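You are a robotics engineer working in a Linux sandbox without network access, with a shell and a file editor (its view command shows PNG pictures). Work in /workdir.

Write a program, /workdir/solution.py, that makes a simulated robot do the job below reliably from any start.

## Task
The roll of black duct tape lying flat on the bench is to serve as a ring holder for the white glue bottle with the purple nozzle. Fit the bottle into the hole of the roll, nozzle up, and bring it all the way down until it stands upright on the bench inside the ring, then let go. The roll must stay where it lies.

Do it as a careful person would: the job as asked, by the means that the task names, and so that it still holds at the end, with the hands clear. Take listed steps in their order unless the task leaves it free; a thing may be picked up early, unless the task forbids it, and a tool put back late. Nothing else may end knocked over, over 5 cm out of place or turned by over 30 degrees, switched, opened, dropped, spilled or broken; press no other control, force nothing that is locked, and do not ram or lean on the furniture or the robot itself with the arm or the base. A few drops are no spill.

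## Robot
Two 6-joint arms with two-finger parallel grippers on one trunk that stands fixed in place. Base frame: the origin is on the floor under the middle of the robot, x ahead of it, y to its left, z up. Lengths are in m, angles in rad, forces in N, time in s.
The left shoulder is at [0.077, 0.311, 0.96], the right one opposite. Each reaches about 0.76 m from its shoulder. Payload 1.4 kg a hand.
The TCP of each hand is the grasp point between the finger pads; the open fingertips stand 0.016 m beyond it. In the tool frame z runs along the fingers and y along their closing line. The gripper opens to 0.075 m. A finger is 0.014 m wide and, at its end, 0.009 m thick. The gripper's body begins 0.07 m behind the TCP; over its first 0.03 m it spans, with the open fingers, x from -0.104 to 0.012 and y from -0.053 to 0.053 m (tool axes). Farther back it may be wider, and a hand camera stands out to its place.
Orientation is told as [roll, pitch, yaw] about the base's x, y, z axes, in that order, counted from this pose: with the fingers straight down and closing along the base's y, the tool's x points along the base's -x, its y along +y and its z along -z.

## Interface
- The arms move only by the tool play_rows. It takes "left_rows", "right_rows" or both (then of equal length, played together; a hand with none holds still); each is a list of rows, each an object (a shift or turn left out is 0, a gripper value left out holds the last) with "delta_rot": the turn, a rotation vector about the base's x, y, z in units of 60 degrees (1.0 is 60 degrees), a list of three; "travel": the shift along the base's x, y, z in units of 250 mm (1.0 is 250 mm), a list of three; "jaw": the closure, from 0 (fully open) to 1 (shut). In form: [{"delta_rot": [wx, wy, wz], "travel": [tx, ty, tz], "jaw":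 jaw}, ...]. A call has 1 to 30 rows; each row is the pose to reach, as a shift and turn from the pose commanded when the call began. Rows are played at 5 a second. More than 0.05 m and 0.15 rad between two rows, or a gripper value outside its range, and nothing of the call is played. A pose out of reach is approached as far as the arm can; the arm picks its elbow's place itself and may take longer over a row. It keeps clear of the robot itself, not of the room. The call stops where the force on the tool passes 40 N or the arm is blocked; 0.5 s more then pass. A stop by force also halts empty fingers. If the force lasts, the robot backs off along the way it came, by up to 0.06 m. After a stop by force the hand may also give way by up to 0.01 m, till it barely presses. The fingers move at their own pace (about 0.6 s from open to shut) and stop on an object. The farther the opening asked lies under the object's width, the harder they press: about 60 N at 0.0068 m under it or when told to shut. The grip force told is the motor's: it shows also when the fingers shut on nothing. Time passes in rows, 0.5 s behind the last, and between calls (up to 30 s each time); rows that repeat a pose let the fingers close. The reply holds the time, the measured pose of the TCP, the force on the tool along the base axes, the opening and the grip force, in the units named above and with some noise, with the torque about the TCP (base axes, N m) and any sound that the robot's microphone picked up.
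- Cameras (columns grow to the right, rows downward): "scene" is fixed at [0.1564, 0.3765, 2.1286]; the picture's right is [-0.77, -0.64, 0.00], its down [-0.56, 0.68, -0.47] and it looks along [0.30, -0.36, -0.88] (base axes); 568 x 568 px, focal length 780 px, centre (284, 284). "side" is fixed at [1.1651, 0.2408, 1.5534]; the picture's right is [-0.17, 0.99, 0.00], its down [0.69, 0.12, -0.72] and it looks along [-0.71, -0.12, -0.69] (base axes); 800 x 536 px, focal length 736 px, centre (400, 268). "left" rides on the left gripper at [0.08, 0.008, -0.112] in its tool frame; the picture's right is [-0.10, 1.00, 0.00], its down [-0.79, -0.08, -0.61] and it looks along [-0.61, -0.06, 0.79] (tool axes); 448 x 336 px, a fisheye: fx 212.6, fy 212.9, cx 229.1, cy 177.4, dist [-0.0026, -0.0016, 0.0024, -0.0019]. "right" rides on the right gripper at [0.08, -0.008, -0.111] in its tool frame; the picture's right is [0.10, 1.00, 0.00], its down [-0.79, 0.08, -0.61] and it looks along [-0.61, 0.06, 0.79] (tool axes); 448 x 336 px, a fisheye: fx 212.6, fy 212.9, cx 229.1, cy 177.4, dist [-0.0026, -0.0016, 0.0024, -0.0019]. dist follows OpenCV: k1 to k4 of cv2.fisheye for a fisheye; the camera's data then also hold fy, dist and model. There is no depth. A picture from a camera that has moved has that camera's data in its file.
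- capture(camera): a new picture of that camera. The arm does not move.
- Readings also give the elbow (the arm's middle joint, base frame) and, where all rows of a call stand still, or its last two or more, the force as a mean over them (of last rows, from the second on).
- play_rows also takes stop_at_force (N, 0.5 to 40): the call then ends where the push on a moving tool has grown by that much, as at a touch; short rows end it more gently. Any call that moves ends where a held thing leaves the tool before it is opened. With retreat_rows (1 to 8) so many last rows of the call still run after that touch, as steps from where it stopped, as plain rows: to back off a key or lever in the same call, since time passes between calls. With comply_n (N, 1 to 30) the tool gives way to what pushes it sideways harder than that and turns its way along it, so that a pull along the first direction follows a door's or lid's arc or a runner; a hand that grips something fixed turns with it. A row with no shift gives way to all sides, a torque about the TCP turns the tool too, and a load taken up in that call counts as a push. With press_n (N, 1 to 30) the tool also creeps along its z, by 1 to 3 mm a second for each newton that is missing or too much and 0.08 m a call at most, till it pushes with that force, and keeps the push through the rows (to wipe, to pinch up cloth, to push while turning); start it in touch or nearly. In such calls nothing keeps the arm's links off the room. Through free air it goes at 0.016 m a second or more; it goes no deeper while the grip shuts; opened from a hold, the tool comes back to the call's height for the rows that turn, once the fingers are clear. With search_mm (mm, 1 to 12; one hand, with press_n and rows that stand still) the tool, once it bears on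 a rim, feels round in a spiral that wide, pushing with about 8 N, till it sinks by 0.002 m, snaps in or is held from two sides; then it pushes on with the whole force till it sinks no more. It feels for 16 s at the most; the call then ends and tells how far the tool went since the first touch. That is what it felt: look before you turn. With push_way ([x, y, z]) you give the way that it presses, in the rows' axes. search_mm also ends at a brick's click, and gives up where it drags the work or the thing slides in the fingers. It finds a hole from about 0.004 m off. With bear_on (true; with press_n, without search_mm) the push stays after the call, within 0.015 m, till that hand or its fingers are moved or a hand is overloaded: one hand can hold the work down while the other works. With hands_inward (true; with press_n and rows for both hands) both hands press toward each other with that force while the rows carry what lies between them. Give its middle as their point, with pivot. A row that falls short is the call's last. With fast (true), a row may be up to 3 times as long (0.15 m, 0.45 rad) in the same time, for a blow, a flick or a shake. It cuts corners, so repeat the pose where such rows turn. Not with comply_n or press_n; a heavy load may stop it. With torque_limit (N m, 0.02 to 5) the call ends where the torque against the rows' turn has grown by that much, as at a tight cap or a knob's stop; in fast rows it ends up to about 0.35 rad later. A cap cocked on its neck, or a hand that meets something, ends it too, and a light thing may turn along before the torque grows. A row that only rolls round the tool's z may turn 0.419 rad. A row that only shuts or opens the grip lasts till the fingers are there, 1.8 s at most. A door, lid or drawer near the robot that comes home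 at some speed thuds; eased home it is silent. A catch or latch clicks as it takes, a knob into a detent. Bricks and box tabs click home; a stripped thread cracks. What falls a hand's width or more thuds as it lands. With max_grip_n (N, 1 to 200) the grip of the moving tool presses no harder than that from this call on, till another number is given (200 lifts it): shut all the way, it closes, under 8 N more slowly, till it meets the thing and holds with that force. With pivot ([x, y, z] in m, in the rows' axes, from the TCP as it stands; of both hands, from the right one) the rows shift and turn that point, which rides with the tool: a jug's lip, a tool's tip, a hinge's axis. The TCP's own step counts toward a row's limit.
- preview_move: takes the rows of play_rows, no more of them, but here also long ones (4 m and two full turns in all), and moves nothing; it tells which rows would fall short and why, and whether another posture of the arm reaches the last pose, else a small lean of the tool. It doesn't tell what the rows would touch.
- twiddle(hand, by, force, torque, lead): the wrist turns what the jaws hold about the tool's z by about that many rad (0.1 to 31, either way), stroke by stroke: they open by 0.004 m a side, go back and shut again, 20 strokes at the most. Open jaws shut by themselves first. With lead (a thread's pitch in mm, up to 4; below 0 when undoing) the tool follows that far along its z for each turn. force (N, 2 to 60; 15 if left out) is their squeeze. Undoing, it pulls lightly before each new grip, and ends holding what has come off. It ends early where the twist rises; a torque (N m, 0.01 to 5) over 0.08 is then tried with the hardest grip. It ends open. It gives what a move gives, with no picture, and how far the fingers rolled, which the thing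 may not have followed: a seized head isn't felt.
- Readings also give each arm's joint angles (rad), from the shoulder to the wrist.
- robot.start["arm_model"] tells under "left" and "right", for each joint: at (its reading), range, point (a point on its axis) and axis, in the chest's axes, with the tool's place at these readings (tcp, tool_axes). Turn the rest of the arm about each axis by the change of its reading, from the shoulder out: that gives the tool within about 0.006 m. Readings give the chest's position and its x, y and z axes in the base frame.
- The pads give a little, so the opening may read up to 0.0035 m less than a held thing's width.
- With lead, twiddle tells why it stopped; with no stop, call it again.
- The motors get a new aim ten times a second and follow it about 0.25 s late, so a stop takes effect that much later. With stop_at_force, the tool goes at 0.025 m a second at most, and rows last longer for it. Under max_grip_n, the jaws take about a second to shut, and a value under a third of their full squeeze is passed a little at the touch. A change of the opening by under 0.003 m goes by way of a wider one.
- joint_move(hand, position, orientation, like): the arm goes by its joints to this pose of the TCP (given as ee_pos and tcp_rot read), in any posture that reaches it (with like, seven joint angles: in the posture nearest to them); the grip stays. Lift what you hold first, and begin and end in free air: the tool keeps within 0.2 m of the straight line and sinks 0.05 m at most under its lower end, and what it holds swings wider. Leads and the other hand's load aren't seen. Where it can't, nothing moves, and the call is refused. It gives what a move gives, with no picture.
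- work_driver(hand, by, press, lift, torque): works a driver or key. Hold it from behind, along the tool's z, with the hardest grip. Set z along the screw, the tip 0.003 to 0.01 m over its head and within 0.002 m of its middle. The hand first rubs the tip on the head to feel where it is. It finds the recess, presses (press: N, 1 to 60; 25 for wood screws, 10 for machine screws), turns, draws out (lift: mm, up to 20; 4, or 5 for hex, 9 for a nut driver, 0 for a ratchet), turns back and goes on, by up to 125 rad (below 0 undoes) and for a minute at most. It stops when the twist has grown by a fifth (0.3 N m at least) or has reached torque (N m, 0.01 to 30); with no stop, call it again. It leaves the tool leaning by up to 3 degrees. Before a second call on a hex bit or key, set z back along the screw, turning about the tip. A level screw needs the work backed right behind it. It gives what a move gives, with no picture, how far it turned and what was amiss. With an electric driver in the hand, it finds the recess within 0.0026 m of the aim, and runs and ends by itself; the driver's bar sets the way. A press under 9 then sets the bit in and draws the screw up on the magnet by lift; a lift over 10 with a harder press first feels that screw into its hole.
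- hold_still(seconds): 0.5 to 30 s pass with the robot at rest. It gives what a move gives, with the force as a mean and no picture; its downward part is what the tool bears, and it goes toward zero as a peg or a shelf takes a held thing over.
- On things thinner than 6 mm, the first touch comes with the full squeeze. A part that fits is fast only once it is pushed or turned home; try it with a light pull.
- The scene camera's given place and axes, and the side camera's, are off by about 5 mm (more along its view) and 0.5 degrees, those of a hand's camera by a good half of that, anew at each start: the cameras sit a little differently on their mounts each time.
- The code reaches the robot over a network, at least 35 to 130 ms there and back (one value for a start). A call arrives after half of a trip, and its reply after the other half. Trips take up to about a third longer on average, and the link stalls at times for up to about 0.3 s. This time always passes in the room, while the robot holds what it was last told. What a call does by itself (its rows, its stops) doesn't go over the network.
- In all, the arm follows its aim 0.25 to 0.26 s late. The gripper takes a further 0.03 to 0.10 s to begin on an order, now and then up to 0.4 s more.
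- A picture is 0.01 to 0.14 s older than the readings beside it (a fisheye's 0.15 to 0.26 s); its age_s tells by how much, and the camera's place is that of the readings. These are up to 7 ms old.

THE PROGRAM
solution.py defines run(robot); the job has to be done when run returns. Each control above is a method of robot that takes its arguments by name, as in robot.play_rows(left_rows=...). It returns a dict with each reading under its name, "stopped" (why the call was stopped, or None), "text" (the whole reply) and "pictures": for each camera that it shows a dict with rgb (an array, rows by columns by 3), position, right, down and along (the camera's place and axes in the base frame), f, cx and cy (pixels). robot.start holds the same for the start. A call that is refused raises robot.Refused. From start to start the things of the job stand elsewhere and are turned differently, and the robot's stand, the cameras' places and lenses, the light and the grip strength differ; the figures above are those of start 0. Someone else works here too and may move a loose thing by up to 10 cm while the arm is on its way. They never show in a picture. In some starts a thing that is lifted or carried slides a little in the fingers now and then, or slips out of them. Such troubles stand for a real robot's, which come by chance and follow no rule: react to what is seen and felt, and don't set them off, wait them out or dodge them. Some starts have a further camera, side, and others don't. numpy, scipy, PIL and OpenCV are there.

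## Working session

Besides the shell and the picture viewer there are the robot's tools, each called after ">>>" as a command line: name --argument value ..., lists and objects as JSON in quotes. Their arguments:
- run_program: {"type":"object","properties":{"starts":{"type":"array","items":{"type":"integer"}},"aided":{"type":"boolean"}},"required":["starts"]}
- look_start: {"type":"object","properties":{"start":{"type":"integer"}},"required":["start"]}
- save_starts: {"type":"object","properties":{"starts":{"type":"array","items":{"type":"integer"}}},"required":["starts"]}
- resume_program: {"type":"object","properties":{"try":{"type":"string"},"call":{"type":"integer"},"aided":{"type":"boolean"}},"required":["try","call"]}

Start 0 reads:
t: 0.0
left_ee_pos: [0.2584, 0.4637, 0.9993]
left_tcp_rot: [0.012, 0.004, 0.005]
left_wrist_force: [1.0, -0.3, 0.4]
left_ft_torque: [0.02, 0.0, -0.03]
left_opening: 0.0748
left_finger_force: 0.0
left_joint angles: [-0.588, 0.077, 0.0, 1.67, 1.393, 1.583, -0.583]
left_elbow: [0.0924, 0.3231, 1.2232]
right_ee_pos: [0.2609, -0.0841, 1.0023]
right_tcp_rot: [0.007, -0.008, 0.002]
right_wrist_force: [0.0, 0.3, 0.0]
right_ft_torque: [-0.02, 0.0, 0.02]
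right_opening: 0.0751
right_finger_force: 0.1
right_joint angles: [0.723, 0.201, 0.0, 1.515, 1.415, 1.571, 0.723]
right_elbow: [0.1148, -0.2508, 1.2183]
chest position: [-0.0, -0.0, 0.96]
chest axes: [[1.0, 0.0, 0.0], [0.0, 1.0, 0.0], [0.0, 0.0, 1.0]]
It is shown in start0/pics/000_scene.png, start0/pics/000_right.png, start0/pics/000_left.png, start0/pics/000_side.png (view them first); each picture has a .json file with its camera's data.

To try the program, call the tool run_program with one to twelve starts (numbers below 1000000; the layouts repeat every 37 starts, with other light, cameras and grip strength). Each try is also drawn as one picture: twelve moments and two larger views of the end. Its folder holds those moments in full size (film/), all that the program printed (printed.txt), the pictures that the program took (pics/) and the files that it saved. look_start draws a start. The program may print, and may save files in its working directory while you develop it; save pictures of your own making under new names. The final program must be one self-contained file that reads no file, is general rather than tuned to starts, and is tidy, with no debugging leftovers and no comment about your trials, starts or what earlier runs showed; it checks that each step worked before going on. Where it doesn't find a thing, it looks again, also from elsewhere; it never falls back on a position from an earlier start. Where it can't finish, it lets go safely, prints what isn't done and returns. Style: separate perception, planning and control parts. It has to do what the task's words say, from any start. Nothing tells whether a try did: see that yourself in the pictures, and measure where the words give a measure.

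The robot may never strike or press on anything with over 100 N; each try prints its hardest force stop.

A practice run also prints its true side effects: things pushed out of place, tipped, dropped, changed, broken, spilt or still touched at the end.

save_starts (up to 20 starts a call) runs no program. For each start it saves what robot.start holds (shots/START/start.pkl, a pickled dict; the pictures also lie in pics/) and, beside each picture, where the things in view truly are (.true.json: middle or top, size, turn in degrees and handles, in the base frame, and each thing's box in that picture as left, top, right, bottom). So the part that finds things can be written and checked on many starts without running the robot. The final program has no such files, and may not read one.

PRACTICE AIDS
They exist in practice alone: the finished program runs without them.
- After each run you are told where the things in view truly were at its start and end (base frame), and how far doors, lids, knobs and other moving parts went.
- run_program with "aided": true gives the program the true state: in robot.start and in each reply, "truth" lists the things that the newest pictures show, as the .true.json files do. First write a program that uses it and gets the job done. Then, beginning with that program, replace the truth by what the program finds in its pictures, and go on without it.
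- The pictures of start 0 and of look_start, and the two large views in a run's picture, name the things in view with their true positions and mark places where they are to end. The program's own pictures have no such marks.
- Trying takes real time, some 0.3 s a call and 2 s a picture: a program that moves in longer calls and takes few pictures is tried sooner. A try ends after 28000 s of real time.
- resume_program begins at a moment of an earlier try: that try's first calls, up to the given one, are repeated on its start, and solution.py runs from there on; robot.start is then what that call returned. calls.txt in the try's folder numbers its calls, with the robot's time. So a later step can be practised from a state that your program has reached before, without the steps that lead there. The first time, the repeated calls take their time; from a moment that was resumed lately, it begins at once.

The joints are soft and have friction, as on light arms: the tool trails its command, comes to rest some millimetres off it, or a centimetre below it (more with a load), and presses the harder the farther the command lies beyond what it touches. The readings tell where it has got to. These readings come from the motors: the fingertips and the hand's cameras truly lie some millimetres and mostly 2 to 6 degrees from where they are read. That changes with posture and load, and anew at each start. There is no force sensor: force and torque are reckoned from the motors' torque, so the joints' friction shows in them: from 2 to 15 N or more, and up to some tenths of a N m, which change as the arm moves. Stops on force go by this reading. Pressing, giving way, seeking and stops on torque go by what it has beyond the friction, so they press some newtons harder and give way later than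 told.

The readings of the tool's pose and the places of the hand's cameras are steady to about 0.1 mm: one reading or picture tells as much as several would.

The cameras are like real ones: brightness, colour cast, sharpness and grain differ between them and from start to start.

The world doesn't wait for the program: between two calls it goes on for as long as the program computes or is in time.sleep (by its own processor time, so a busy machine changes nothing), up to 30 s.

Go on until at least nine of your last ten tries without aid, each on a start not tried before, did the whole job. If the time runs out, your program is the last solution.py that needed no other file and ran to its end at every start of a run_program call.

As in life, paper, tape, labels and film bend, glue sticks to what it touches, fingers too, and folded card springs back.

```bash
cd /workdir; ls -laR . | head -50; cat start0/pics/*.json; nproc; python3 -c "import cv2, numpy, scipy; print(cv2.__version__, numpy.__version__, scipy.__version__)"; python3 --version
```

```text
.:
total 16
drwxr-xr-x  4 agent agent 4096 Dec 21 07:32 .
drwxr-xr-x 22 root  root  4096 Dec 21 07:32 ..
drwxr-xr-x  2 agent agent 4096 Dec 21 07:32 pics
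drwxr-xr-x  3 agent agent 4096 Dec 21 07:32 start0

./pics:
total 8
drwxr-xr-x 2 agent agent 4096 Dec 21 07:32 .
drwxr-xr-x 4 agent agent 4096 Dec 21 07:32 ..

./start0:
total 12
drwxr-xr-x 3 agent agent 4096 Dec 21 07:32 .
drwxr-xr-x 4 agent agent 4096 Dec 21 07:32 ..
drwxr-xr-x 2 agent agent 4096 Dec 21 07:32 pics

./start0/pics:
total 1536
drwxr-xr-x 2 agent agent   4096 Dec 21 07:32 .
drwxr-xr-x 3 agent agent   4096 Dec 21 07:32 ..
-rw-r--r-- 1 agent agent    276 Jan  1  1970 000_left.json
-rw-r--r-- 1 agent agent 199625 Jan  1  1970 000_left.png
-rw-r--r-- 1 agent agent    277 Jan  1  1970 000_right.json
-rw-r--r-- 1 agent agent 219074 Jan  1  1970 000_right.png
-rw-r--r-- 1 agent agent    197 Jan  1  1970 000_scene.json
-rw-r--r-- 1 agent agent 542187 Jan  1  1970 000_scene.png
-rw-r--r-- 1 agent agent    197 Jan  1  1970 000_side.json
-rw-r--r-- 1 agent agent 581443 Jan  1  1970 000_side.png
{"position": [0.1787, 0.4692, 1.1106], "right": [0.0916, 0.9958, 0.0093], "down": [0.7909, -0.0785, 0.607], "along": [0.6051, -0.0482, -0.7947], "f": 212.6, "cx": 229.1, "cy": 177.4, "fy": 212.9, "dist": [-0.0026, -0.0016, 0.0024, -0.0019], "model": "fisheye", "age_s": 0.251}{"position": [0.1804, -0.0933, 1.1129], "right": [-0.0994, 0.9951, 0.0057], "down": [0.7819, 0.0746, 0.6189], "along": [0.6154, 0.0659, -0.7855], "f": 212.6, "cx": 229.1, "cy": 177.4, "fy": 212.9, "dist": [-0.0026, -0.0016, 0.0024, -0.0019], "model": "fisheye", "age_s": 0.184}{"position": [0.1564, 0.3765, 2.1286], "right": [-0.7707, -0.6372, 0.0], "down": [-0.5634, 0.6814, -0.4671], "along": [0.2976, -0.36, -0.8842], "f": 780.3, "cx": 284.0, "cy": 284.0, "age_s": 0.047}{"position": [1.1651, 0.2408, 1.5534], "right": [-0.166, 0.9861, 0.0], "down": [0.6851, 0.1153, -0.7192], "along": [-0.7092, -0.1194, -0.6948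], "f": 736.3, "cx": 400.0, "cy": 268.0, "age_s": 0.054}2
4.12.0 2.3.5 1.16.1
Python 3.13.15
```

View /workdir/start0/pics/000_scene.png

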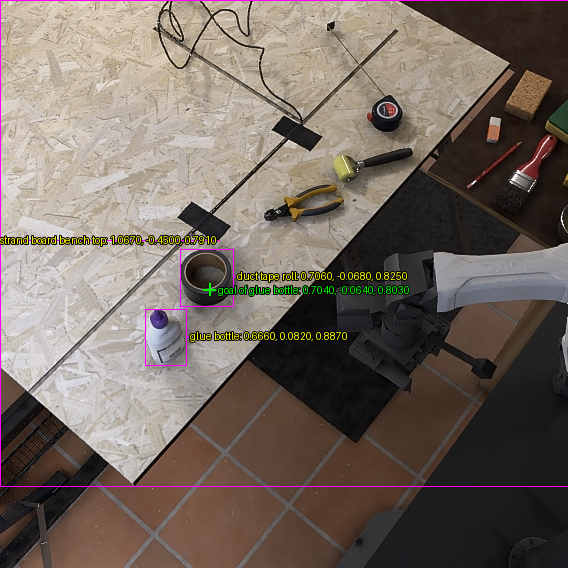

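View /workdir/start0/pics/000_side.png

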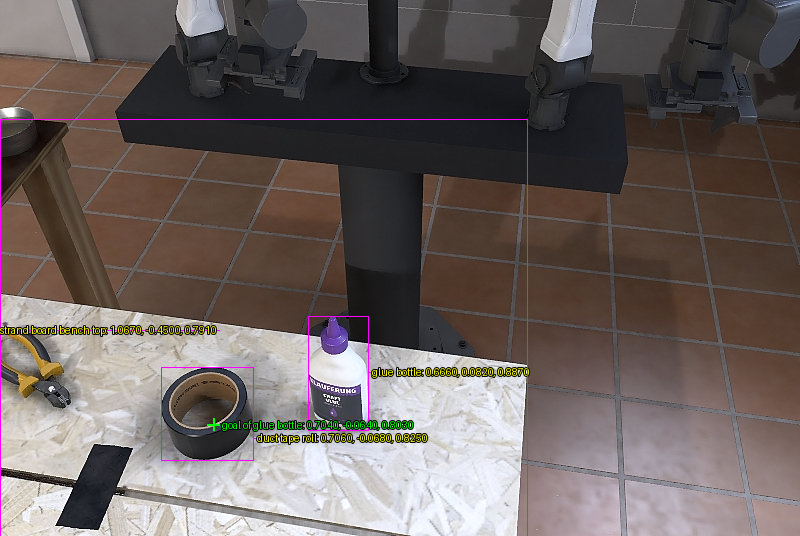

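View /workdir/start0/pics/000_left.png

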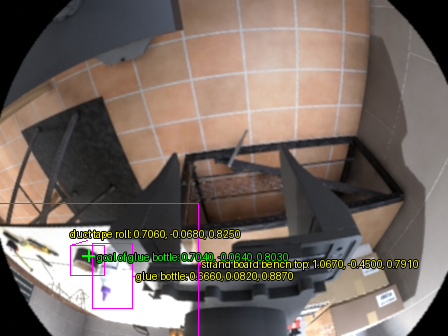

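View /workdir/start0/pics/000_right.png

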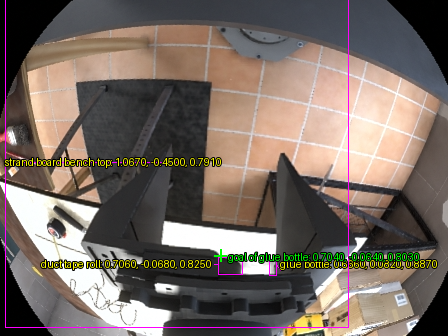

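>>> save_starts --starts '[0,1,2,3,4,5,6,7,8,9,10,11,12,13,14,15,16,17,18,19]'

```text
shots/0: start.pkl, pics/000_scene.true.json, pics/000_right.true.json, pics/000_left.true.json, pics/000_side.true.json
shots/1: start.pkl, pics/000_scene.true.json, pics/000_right.true.json, pics/000_left.true.json, pics/000_side.true.json
shots/2: start.pkl, pics/000_scene.true.json, pics/000_right.true.json, pics/000_left.true.json, pics/000_side.true.json
shots/3: start.pkl, pics/000_scene.true.json, pics/000_right.true.json, pics/000_left.true.json, pics/000_side.true.json
shots/4: start.pkl, pics/000_scene.true.json, pics/000_right.true.json, pics/000_left.true.json, pics/000_side.true.json
shots/5: start.pkl, pics/000_scene.true.json, pics/000_right.true.json, pics/000_left.true.json, pics/000_side.true.json
shots/6: start.pkl, pics/000_scene.true.json, pics/000_right.true.json, pics/000_left.true.json, pics/000_side.true.json
shots/7: start.pkl, pics/000_scene.true.json, pics/000_right.true.json, pics/000_left.true.json, pics/000_side.true.json
shots/8: start.pkl, pics/000_scene.true.json, pics/000_right.true.json, pics/000_left.true.json, pics/000_side.true.json
shots/9: start.pkl, pics/000_scene.true.json, pics/000_right.true.json, pics/000_left.true.json, pics/000_side.true.json
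shots/10: start.pkl, pics/000_scene.true.json, pics/000_right.true.json, pics/000_left.true.json, pics/000_side.true.json
shots/11: start.pkl, pics/000_scene.true.json, pics/000_right.true.json, pics/000_left.true.json, pics/000_side.true.json
shots/12: start.pkl, pics/000_scene.true.json, pics/000_right.true.json, pics/000_left.true.json, pics/000_side.true.json
shots/13: start.pkl, pics/000_scene.true.json, pics/000_right.true.json, pics/000_left.true.json, pics/000_side.true.json
shots/14: start.pkl, pics/000_scene.true.json, pics/000_right.true.json, pics/000_left.true.json, pics/000_side.true.json
shots/15: start.pkl, pics/000_scene.true.json, pics/000_right.true.json, pics/000_left.true.json, pics/000_side.true.json
shots/16: start.pkl, pics/000_scene.true.json, pics/000_right.true.json, pics/000_left.true.json, pics/000_side.true.json
shots/17: start.pkl, pics/000_scene.true.json, pics/000_right.true.json, pics/000_left.true.json, pics/000_side.true.json
shots/18: start.pkl, pics/000_scene.true.json, pics/000_right.true.json, pics/000_left.true.json, pics/000_side.true.json
shots/19: start.pkl, pics/000_scene.true.json, pics/000_right.true.json, pics/000_left.true.json, pics/000_side.true.json
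```

```bash
cd /workdir; ls shots/0 shots/0/pics shots/1/pics; cat shots/0/pics/000_scene.true.json; echo; cat shots/0/pics/000_side.true.json; echo; python3 -c "
import pickle, numpy as np
s=pickle.load(open('shots/0/start.pkl','rb'))
for k,v in s.items():
    if k=='pictures':
        for c,p in v.items():
            print(c,{a:(b if a!='rgb' else b.shape) for a,b in p.items()})
    else: print(k,':',v)
"
```

```text
shots/0:
pics
start.pkl

shots/0/pics:
000_left.json
000_left.png
000_left.true.json
000_right.json
000_right.png
000_right.true.json
000_scene.json
000_scene.png
000_scene.true.json
000_side.json
000_side.png
000_side.true.json

shots/1/pics:
000_left.json
000_left.png
000_left.true.json
000_right.json
000_right.png
000_right.true.json
000_scene.json
000_scene.png
000_scene.true.json
000_side.json
000_side.png
000_side.true.json
{"time_s": 0.0, "things": [{"name": "glue bottle", "centre": [0.666, 0.082, 0.887], "size": [0.066, 0.042, 0.175], "yaw": 83.0, "tilt": 0, "foot_top_z": [0.8, 0.975], "box": [145, 309, 186, 365]}, {"name": "strand board bench top", "centre": [1.067, -0.45, 0.791], "size": [1.5, 1.874, 0.018], "yaw": -90.0, "tilt": 0, "foot_top_z": [0.782, 0.8], "box": [0, 0, 568, 486]}, {"name": "duct tape roll", "centre": [0.706, -0.068, 0.825], "size": [0.097, 0.097, 0.05], "yaw": -52.0, "tilt": 0, "foot_top_z": [0.8, 0.85], "box": [180, 249, 233, 306]}]}
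{"time_s": 0.0, "things": [{"name": "glue bottle", "centre": [0.666, 0.082, 0.887], "size": [0.066, 0.042, 0.175], "yaw": 83.0, "tilt": 0, "foot_top_z": [0.8, 0.975], "box": [308, 316, 368, 430]}, {"name": "strand board bench top", "centre": [1.067, -0.45, 0.791], "size": [1.5, 1.874, 0.018], "yaw": -90.0, "tilt": 0, "foot_top_z": [0.782, 0.8], "box": [0, 119, 527, 536]}, {"name": "duct tape roll", "centre": [0.706, -0.068, 0.825], "size": [0.097, 0.097, 0.05], "yaw": -52.0, "tilt": 0, "foot_top_z": [0.8, 0.85], "box": [161, 367, 253, 460]}]}
stopped : None
text : t: 0.0
left_ee_pos: [0.2584, 0.4637, 0.9993]
left_tcp_rot: [0.012, 0.004, 0.005]
left_wrist_force: [1.0, -0.3, 0.4]
left_ft_torque: [0.02, 0.0, -0.03]
left_opening: 0.0748
left_finger_force: 0.0
left_joint angles: [-0.588, 0.077, 0.0, 1.67, 1.393, 1.583, -0.583]
left_elbow: [0.0924, 0.3231, 1.2232]
right_ee_pos: [0.2609, -0.0841, 1.0023]
right_tcp_rot: [0.007, -0.008, 0.002]
right_wrist_force: [0.0, 0.3, 0.0]
right_ft_torque: [-0.02, 0.0, 0.02]
right_opening: 0.0751
right_finger_force: 0.1
right_joint angles: [0.723, 0.201, 0.0, 1.515, 1.415, 1.571, 0.723]
right_elbow: [0.1148, -0.2508, 1.2183]
chest position: [-0.0, -0.0, 0.96]
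chest axes: [[1.0, 0.0, 0.0], [0.0, 1.0, 0.0], [0.0, 0.0, 1.0]]
t : 0.0
left_ee_pos : [0.2584, 0.4637, 0.9993]
left_tcp_rot : [0.012, 0.004, 0.005]
left_wrist_force : [1.0, -0.3, 0.4]
left_ft_torque : [0.02, 0.0, -0.03]
left_opening : 0.0748
left_finger_force : 0.0
left_joint angles : [-0.588, 0.077, 0.0, 1.67, 1.393, 1.583, -0.583]
left_elbow : [0.0924, 0.3231, 1.2232]
right_ee_pos : [0.2609, -0.0841, 1.0023]
right_tcp_rot : [0.007, -0.008, 0.002]
right_wrist_force : [0.0, 0.3, 0.0]
right_ft_torque : [-0.02, 0.0, 0.02]
right_opening : 0.0751
right_finger_force : 0.1
right_joint angles : [0.723, 0.201, 0.0, 1.515, 1.415, 1.571, 0.723]
right_elbow : [0.1148, -0.2508, 1.2183]
chest position : [-0.0, -0.0, 0.96]
chest axes : [[1.0, 0.0, 0.0], [0.0, 1.0, 0.0], [0.0, 0.0, 1.0]]
scene {'position': array([0.1564, 0.3765, 2.1286]), 'right': array([-0.7707, -0.6372,  0.    ]), 'down': array([-0.5634,  0.6814, -0.4671]), 'along': array([ 0.2976, -0.36  , -0.8842]), 'f': 780.3, 'cx': 284.0, 'cy': 284.0, 'age_s': 0.047, 'rgb': (568, 568, 3)}
right {'position': array([ 0.1804, -0.0933,  1.1129]), 'right': array([-0.0994,  0.9951,  0.0057]), 'down': array([0.7819, 0.0746, 0.6189]), 'along': array([ 0.6154,  0.0659, -0.7855]), 'f': 212.6, 'cx': 229.1, 'cy': 177.4, 'fy': 212.9, 'dist': array([-0.0026, -0.0016,  0.0024, -0.0019]), 'model': 'fisheye', 'age_s': 0.184, 'rgb': (336, 448, 3)}
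left {'position': array([0.1787, 0.4692, 1.1106]), 'right': array([0.0916, 0.9958, 0.0093]), 'down': array([ 0.7909, -0.0785,  0.607 ]), 'along': array([ 0.6051, -0.0482, -0.7947]), 'f': 212.6, 'cx': 229.1, 'cy': 177.4, 'fy': 212.9, 'dist': array([-0.0026, -0.0016,  0.0024, -0.0019]), 'model': 'fisheye', 'age_s': 0.251, 'rgb': (336, 448, 3)}
side {'position': array([1.1651, 0.2408, 1.5534]), 'right': array([-0.166 ,  0.9861,  0.    ]), 'down': array([ 0.6851,  0.1153, -0.7192]), 'along': array([-0.7092, -0.1194, -0.6948]), 'f': 736.3, 'cx': 400.0, 'cy': 268.0, 'age_s': 0.054, 'rgb': (536, 800, 3)}
arm_model : {'left': {'at': [-0.588, 0.07627, 0.0, 1.67063, 1.39207, 1.58284, -0.58277], 'range': [[-2.58309, 3.01942], [-1.53589, 2.05949], [0.0, 0.0], [0.03491, 3.05433], [-1.53589, 1.53589], [0.03491, 3.10669], [-2.05949, 2.05949]], 'point': [[0.06, 0.3, -0.0409], [0.0767, 0.3111, 0.0], [0.0767, 0.3111, 0.0], [0.0934, 0.3222, 0.2632], [0.3028, 0.4619, 0.2794], [0.3359, 0.4839, 0.2055], [0.3028, 0.4624, 0.1701]], 'axis': [[0.0, 0.0, -1.0], [-0.5547, 0.8321, 0.0], [0.0, 0.0, 0.0], [-0.5547, 0.8321, 0.0], [-0.5547, 0.8321, 0.0], [0.8321, 0.5547, 0.0027], [0.0044, -0.0115, 0.9999]], 'slides': [False, False, False, False, False, False, False], 'tcp': [0.2583, 0.4637, 0.0393], 'tool_axes': [[-1.0, -0.0053, 0.0043], [-0.0052, 0.9999, 0.0115], [-0.0044, 0.0115, -0.9999]]}, 'right': {'at': [0.72326, 0.20019, 0.0, 1.51407, 1.41511, 1.57115, 0.72187], 'range': [[-2.58309, 3.01942], [-1.53589, 2.05949], [0.0, 0.0], [0.03491, 3.05433], [-1.53589, 1.53589], [0.03491, 3.10669], [-2.05949, 2.05949]], 'point': [[0.06, -0.3, -0.0409], [0.075, -0.2867, 0.0], [0.075, -0.2867, 0.0], [0.1143, -0.252, 0.2587], [0.3026, -0.0858, 0.283], [0.3329, -0.0591, 0.2095], [0.3036, -0.085, 0.1738]], 'axis':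 [[0.0, 0.0, 1.0], [-0.6618, 0.7497, 0.0], [0.0, 0.0, 0.0], [-0.6618, 0.7497, 0.0], [-0.6618, 0.7497, 0.0], [-0.7496, -0.6618, -0.0121], [0.0093, 0.0078, -0.9999]], 'slides': [False, False, False, False, False, False, False], 'tcp': [0.2608, -0.084, 0.0424], 'tool_axes': [[-1.0, -0.0012, -0.0093], [-0.0013, 1.0, 0.0078], [0.0093, 0.0078, -0.9999]]}}
```

>>> save_starts --starts '[20,21,22,23,24,25,26,27]'

```text
shots/20: start.pkl, pics/000_scene.true.json, pics/000_right.true.json, pics/000_left.true.json, pics/000_side.true.json
shots/21: start.pkl, pics/000_scene.true.json, pics/000_right.true.json, pics/000_left.true.json, pics/000_side.true.json
shots/22: start.pkl, pics/000_scene.true.json, pics/000_right.true.json, pics/000_left.true.json, pics/000_side.true.json
shots/23: start.pkl, pics/000_scene.true.json, pics/000_right.true.json, pics/000_left.true.json, pics/000_side.true.json
shots/24: start.pkl, pics/000_scene.true.json, pics/000_right.true.json, pics/000_left.true.json, pics/000_side.true.json
shots/25: start.pkl, pics/000_scene.true.json, pics/000_right.true.json, pics/000_left.true.json, pics/000_side.true.json
shots/26: start.pkl, pics/000_scene.true.json, pics/000_right.true.json, pics/000_left.true.json, pics/000_side.true.json
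shots/27: start.pkl, pics/000_scene.true.json, pics/000_right.true.json, pics/000_left.true.json, pics/000_side.true.json
```

```bash
cd /workdir; cat > summ.py <<'E'
import pickle, json, glob, numpy as np, os
for d in sorted(glob.glob('shots/*'), key=lambda p:int(p.split('/')[1])):
    s=pickle.load(open(d+'/start.pkl','rb'))
    th={}
    for f in glob.glob(d+'/pics/*.true.json'):
        for t in json.load(open(f))['things']: th[t['name']]=t
    b=th.get('glue bottle'); r=th.get('duct tape roll')
    print(d.split('/')[1], list(s['pictures']), 'B',b['centre'],b['size'],b['yaw'],b['tilt'],'R',r['centre'],r['size'], b['foot_top_z'], 'chest',s['chest position'], np.round(s['pictures']['scene']['position'],2), [ (n,th[n]['centre'],th[n]['yaw']) for n in th if n not in('glue bottle','duct tape roll')])
E
python3 summ.py
```

```text
0 ['scene', 'right', 'left', 'side'] B [0.666, 0.082, 0.887] [0.066, 0.042, 0.175] 83.0 0 R [0.706, -0.068, 0.825] [0.097, 0.097, 0.05] [0.8, 0.975] chest [-0.0, -0.0, 0.96] [0.16 0.38 2.13] [('strand board bench top', [1.067, -0.45, 0.791], -90.0)]
1 ['scene', 'right', 'left', 'side'] B [0.749, -0.083, 0.887] [0.066, 0.042, 0.175] -173.0 0 R [0.627, -0.107, 0.825] [0.097, 0.097, 0.05] [0.8, 0.975] chest [0.0001, 0.0, 0.96] [ 0.37 -0.06  1.7 ] [('strand board bench top', [1.067, -0.45, 0.791], -90.0)]Traceback (most recent call last):
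  File "/workdir/summ.py", line 8, in <module>
    print(d.split('/')[1], list(s['pictures']), 'B',b['centre'],b['size'],b['yaw'],b['tilt'],'R',r['centre'],r['size'], b['foot_top_z'], 'chest',s['chest position'], np.round(s['pictures']['scene']['position'],2), [ (n,th[n]['centre'],th[n]['yaw']) for n in th if n not in('glue bottle','duct tape roll')])
                                                                                                                                                                                                                                           ~~~~~^^^^^^^
KeyError: 'yaw'
```

```bash
cd /workdir; cat > summ.py <<'E'
import pickle, json, glob, numpy as np, os
for d in sorted(glob.glob('shots/*'), key=lambda p:int(p.split('/')[1])):
    s=pickle.load(open(d+'/start.pkl','rb'))
    th={}
    for f in glob.glob(d+'/pics/*.true.json'):
        for t in json.load(open(f))['things']: th[t['name']]=t
    b=th.get('glue bottle'); r=th.get('duct tape roll')
    print(d.split('/')[1], len(s['pictures']), 'B',b['centre'],b['size'],b.get('yaw'),b.get('tilt'),'R',r['centre'],r['size'], b['foot_top_z'], 'cam', np.round(s['pictures']['scene']['position'],2), s['pictures']['scene']['rgb'].shape,round(s['pictures']['scene']['f']), [ (n[:12],th[n].get('centre'),th[n].get('yaw')) for n in th if n not in('glue bottle','duct tape roll')])
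E
python3 summ.py; cat shots/2/pics/000_scene.true.json
```

```text
0 4 B [0.666, 0.082, 0.887] [0.066, 0.042, 0.175] 83.0 0 R [0.706, -0.068, 0.825] [0.097, 0.097, 0.05] [0.8, 0.975] cam [0.16 0.38 2.13] (568, 568, 3) 780 [('strand board', [1.067, -0.45, 0.791], -90.0)]
1 4 B [0.749, -0.083, 0.887] [0.066, 0.042, 0.175] -173.0 0 R [0.627, -0.107, 0.825] [0.097, 0.097, 0.05] [0.8, 0.975] cam [ 0.37 -0.06  1.7 ] (568, 568, 3) 763 [('strand board', [1.067, -0.45, 0.791], -90.0)]
2 4 B [0.553, 0.183, 0.887] [0.066, 0.042, 0.175] -98.0 0 R [0.557, -0.04, 0.825] [0.097, 0.097, 0.05] [0.8, 0.975] cam [0.16 0.06 1.75] (568, 568, 3) 544 [('strand board', [1.017, -0.35, 0.791], -90.0), ('pliers handl', [0.604, -0.22, 0.809], None), ('pliers', [0.63, -0.223, 0.808], -121.0)]
3 4 B [0.631, 0.09, 0.887] [0.066, 0.042, 0.175] 99.0 0 R [0.679, -0.06, 0.825] [0.097, 0.097, 0.05] [0.8, 0.975] cam [ 0.24 -0.03  1.66] (568, 568, 3) 780 [('strand board', [1.117, -0.4, 0.791], -90.0)]
4 4 B [0.56, 0.21, 0.887] [0.066, 0.042, 0.175] -110.0 0 R [0.594, -0.08, 0.825] [0.097, 0.097, 0.05] [0.8, 0.975] cam [0.05 0.48 1.66] (568, 568, 3) 553 [('strand board', [1.017, -0.4, 0.791], -90.0), ('pliers handl', [0.604, -0.27, 0.809], None)]
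5 4 B [0.543, -0.026, 0.887] [0.066, 0.042, 0.175] -17.0 0 R [0.585, -0.141, 0.825] [0.097, 0.097, 0.05] [0.8, 0.975] cam [0.99 0.23 1.37] (568, 568, 3) 754 [('strand board', [1.017, -0.45, 0.791], -90.0), ('pliers handl', [0.604, -0.32, 0.809], None), ('pliers', [0.63, -0.323, 0.808], -121.0), ('roller wheel', [0.608, -0.439, 0.816], None), ('seam roller', [0.569, -0.501, 0.812], -122.0)]
6 4 B [0.71, 0.019, 0.887] [0.066, 0.042, 0.175] 110.0 0 R [0.641, -0.101, 0.825] [0.097, 0.097, 0.05] [0.8, 0.975] cam [0.38 0.17 1.67] (568, 568, 3) 780 [('strand board', [1.067, -0.4, 0.791], -90.0), ('pliers handl', [0.654, -0.27, 0.809], None), ('pliers', [0.68, -0.273, 0.808], -121.0)]
7 4 B [0.678, 0.126, 0.887] [0.066, 0.042, 0.175] 24.0 0 R [0.56, -0.031, 0.825] [0.097, 0.097, 0.05] [0.8, 0.975] cam [-0.02 -0.05  2.34] (568, 568, 3) 780 [('strand board', [1.017, -0.4, 0.791], -90.0), ('pliers handl', [0.604, -0.27, 0.809], None), ('pliers', [0.63, -0.273, 0.808], -121.0), ('roller wheel', [0.608, -0.389, 0.816], None)]
8 4 B [0.591, 0.166, 0.887] [0.066, 0.042, 0.175] 100.0 0 R [0.631, -0.062, 0.825] [0.097, 0.097, 0.05] [0.8, 0.975] cam [ 0.4  -0.35  2.01] (568, 568, 3) 780 [('strand board', [1.067, -0.4, 0.791], -90.0)]
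9 4 B [0.686, 0.209, 0.887] [0.066, 0.042, 0.175] 156.0 0 R [0.683, -0.109, 0.825] [0.097, 0.097, 0.05] [0.8, 0.975] cam [0.27 0.01 1.82] (568, 568, 3) 780 [('strand board', [1.067, -0.4, 0.791], -90.0)]
10 4 B [0.575, 0.25, 0.887] [0.066, 0.042, 0.175] 24.0 0 R [0.604, -0.043, 0.825] [0.097, 0.097, 0.05] [0.8, 0.975] cam [ 0.35 -0.12  1.76] (568, 568, 3) 780 [('strand board', [1.017, -0.35, 0.791], -90.0), ('pliers handl', [0.604, -0.22, 0.809], None)]
11 4 B [0.706, 0.178, 0.887] [0.066, 0.042, 0.175] 12.0 0 R [0.627, -0.013, 0.825] [0.097, 0.097, 0.05] [0.8, 0.975] cam [0.13 0.54 1.64] (568, 568, 3) 531 [('strand board', [1.067, -0.35, 0.791], -90.0)]
12 4 B [0.614, -0.019, 0.887] [0.066, 0.042, 0.175] -120.0 0 R [0.655, -0.142, 0.825] [0.097, 0.097, 0.05] [0.8, 0.975] cam [ 0.08 -0.12  2.  ] (568, 568, 3) 780 [('strand board', [1.067, -0.45, 0.791], -90.0), ('pliers handl', [0.654, -0.32, 0.809], None)]
13 4 B [0.75, 0.158, 0.887] [0.066, 0.042, 0.175] -122.0 0 R [0.703, -0.151, 0.825] [0.097, 0.097, 0.05] [0.8, 0.975] cam [ 0.24 -0.08  1.73] (568, 568, 3) 780 [('strand board', [1.117, -0.45, 0.791], -90.0)]
14 4 B [0.639, -0.025, 0.887] [0.066, 0.042, 0.175] -55.0 0 R [0.638, -0.149, 0.825] [0.097, 0.097, 0.05] [0.8, 0.975] cam [0.94 0.05 1.55] (568, 568, 3) 780 [('strand board', [1.067, -0.45, 0.791], -90.0), ('pliers handl', [0.654, -0.32, 0.809], None), ('pliers', [0.68, -0.323, 0.808], -121.0), ('roller wheel', [0.658, -0.439, 0.816], None)]
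15 4 B [0.629, 0.122, 0.887] [0.066, 0.042, 0.175] -65.0 0 R [0.648, -0.068, 0.825] [0.097, 0.097, 0.05] [0.8, 0.975] cam [ 1.04 -0.06  1.48] (568, 568, 3) 740 [('strand board', [1.117, -0.4, 0.791], -90.0)]
16 4 B [0.615, 0.118, 0.887] [0.066, 0.042, 0.175] -168.0 0 R [0.594, -0.043, 0.825] [0.097, 0.097, 0.05] [0.8, 0.975] cam [1.06 0.37 1.51] (568, 568, 3) 576 [('strand board', [1.017, -0.35, 0.791], -90.0), ('pliers handl', [0.604, -0.22, 0.809], None), ('pliers', [0.63, -0.223, 0.808], -120.0)]
17 4 B [0.704, 0.145, 0.887] [0.066, 0.042, 0.175] 87.0 0 R [0.642, -0.052, 0.825] [0.097, 0.097, 0.05] [0.8, 0.975] cam [0.34 0.03 1.71] (568, 568, 3) 780 [('strand board', [1.067, -0.4, 0.791], -90.0)]
18 4 B [0.612, 0.143, 0.887] [0.066, 0.042, 0.175] -7.0 0 R [0.647, -0.029, 0.825] [0.097, 0.097, 0.05] [0.8, 0.975] cam [1.04 0.51 1.52] (568, 568, 3) 548 [('strand board', [1.067, -0.35, 0.791], -90.0)]
19 4 B [0.582, 0.086, 0.887] [0.066, 0.042, 0.175] -56.0 0 R [0.6, -0.094, 0.825] [0.097, 0.097, 0.05] [0.8, 0.975] cam [ 0.05 -0.01  1.96] (568, 568, 3) 780 [('strand board', [1.067, -0.4, 0.791], -90.0), ('pliers handl', [0.654, -0.27, 0.809], None), ('pliers', [0.68, -0.273, 0.808], -121.0)]
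20 4 B [0.553, 0.118, 0.887] [0.066, 0.042, 0.175] -63.0 0 R [0.593, -0.067, 0.825] [0.097, 0.097, 0.05] [0.8, 0.975] cam [ 0.63 -0.23  1.65] (568, 568, 3) 713 [('strand board', [1.017, -0.4, 0.791], -90.0), ('pliers handl', [0.604, -0.27, 0.809], None)]
21 4 B [0.623, 0.141, 0.887] [0.066, 0.042, 0.175] -156.0 0 R [0.683, -0.059, 0.825] [0.097, 0.097, 0.05] [0.8, 0.975] cam [ 0.26 -0.08  1.7 ] (568, 568, 3) 780 [('strand board', [1.067, -0.4, 0.791], -90.0)]
22 4 B [0.65, 0.193, 0.887] [0.066, 0.042, 0.175] -91.0 0 R [0.615, -0.088, 0.825] [0.097, 0.097, 0.05] [0.8, 0.975] cam [ 0.36 -0.17  1.71] (568, 568, 3) 710 [('strand board', [1.067, -0.4, 0.791], -90.0)]
23 4 B [0.68, 0.024, 0.887] [0.066, 0.042, 0.175] -29.0 0 R [0.655, -0.099, 0.825] [0.097, 0.097, 0.05] [0.8, 0.975] cam [0.31 0.19 1.66] (568, 568, 3) 715 [('strand board', [1.067, -0.45, 0.791], -90.0), ('pliers handl', [0.654, -0.32, 0.809], None)]
24 4 B [0.653, 0.151, 0.887] [0.066, 0.042, 0.175] 22.0 0 R [0.653, -0.15, 0.825] [0.097, 0.097, 0.05] [0.8, 0.975] cam [ 1.09 -0.05  1.48] (568, 568, 3) 780 [('strand board', [1.067, -0.45, 0.791], -90.0), ('pliers handl', [0.654, -0.32, 0.809], None)]
25 4 B [0.63, 0.067, 0.887] [0.066, 0.042, 0.175] -15.0 0 R [0.669, -0.072, 0.825] [0.097, 0.097, 0.05] [0.8, 0.975] cam [ 0.27 -0.05  1.68] (568, 568, 3) 780 [('strand board', [1.067, -0.4, 0.791], -90.0), ('pliers handl', [0.654, -0.27, 0.809], None), ('pliers', [0.68, -0.273, 0.808], -121.0)]
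26 4 B [0.62, 0.055, 0.887] [0.066, 0.042, 0.175] 155.0 0 R [0.595, -0.086, 0.825] [0.097, 0.097, 0.05] [0.8, 0.975] cam [ 0.15 -0.13  1.99] (568, 568, 3) 780 [('strand board', [1.017, -0.4, 0.791], -90.0), ('pliers handl', [0.604, -0.27, 0.809], None), ('pliers', [0.63, -0.273, 0.808], -121.0), ('roller wheel', [0.608, -0.389, 0.816], None), ('seam roller', [0.569, -0.451, 0.812], -122.0)]
27 4 B [0.586, 0.121, 0.887] [0.066, 0.042, 0.175] 24.0 0 R [0.605, -0.053, 0.825] [0.097, 0.097, 0.05] [0.8, 0.975] cam [ 0.36 -0.17  1.66] (568, 568, 3) 746 [('strand board', [1.067, -0.4, 0.791], -90.0), ('pliers handl', [0.654, -0.27, 0.809], None)]
{"time_s": 0.0, "things": [{"name": "glue bottle", "centre": [0.553, 0.183, 0.887], "size": [0.066, 0.042, 0.175], "yaw": -98.0, "tilt": 0, "foot_top_z": [0.8, 0.975], "box": [316, 192, 355, 250]}, {"name": "strand board bench top", "centre": [1.017, -0.35, 0.791], "size": [1.5, 1.874, 0.018], "yaw": -90.0, "tilt": 0, "foot_top_z": [0.782, 0.8], "box": [221, 0, 568, 403]}, {"name": "duct tape roll", "centre": [0.557, -0.04, 0.825], "size": [0.097, 0.097, 0.05], "yaw": -52.0, "tilt": 0, "foot_top_z": [0.8, 0.85], "box": [413, 259, 475, 318]}, {"name": "pliers handle", "centre": [0.604, -0.22, 0.809], "handles": [[0.583, -0.241, 0.809]], "moves": "turns", "axis": [0.0, 0.0, -1.0], "pivot": [0.648, -0.175, 0.809], "now": 0.0, "shut_open": [0.0, 28.0], "box": [521, 272, 568, 356]}, {"name": "pliers", "centre": [0.63, -0.223, 0.808], "size": [0.163, 0.04, 0.017], "yaw": -121.0, "tilt": 0, "foot_top_z": [0.8, 0.817], "box": [516, 273, 568, 328]}]}
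```

```bash
cd /workdir; cat > mont.py <<'E'
import pickle, numpy as np, cv2, sys
cam=sys.argv[1]; ids=list(map(int,sys.argv[3:]))
ims=[]
for i in ids:
    s=pickle.load(open(f'shots/{i}/start.pkl','rb'))
    im=s['pictures'][cam]['rgb'].copy()
    cv2.putText(im,str(i),(10,30),0,1,(255,255,0),2)
    ims.append(im)
H=max(i.shape[0] for i in ims);W=max(i.shape[1] for i in ims)
ims=[np.pad(i,((0,H-i.shape[0]),(0,W-i.shape[1]),(0,0))) for i in ims]
n=4 if cam!='side' else 3
while len(ims)%n: ims.append(ims[0]*0)
M=np.vstack([np.hstack(ims[k:k+n]) for k in range(0,len(ims),n)])
cv2.imwrite(sys.argv[2],M[...,::-1])
E
mkdir -p v; python3 mont.py scene v/m1.png 1 2 3 4 5 6 7 8 9 10 11 12; python3 mont.py scene v/m2.png 13 14 15 16 17 18 19 20 21 22 23 24; python3 mont.py side v/m3.png 1 2 3 4 5 6 7 8 9
```

```text
(no output)
```

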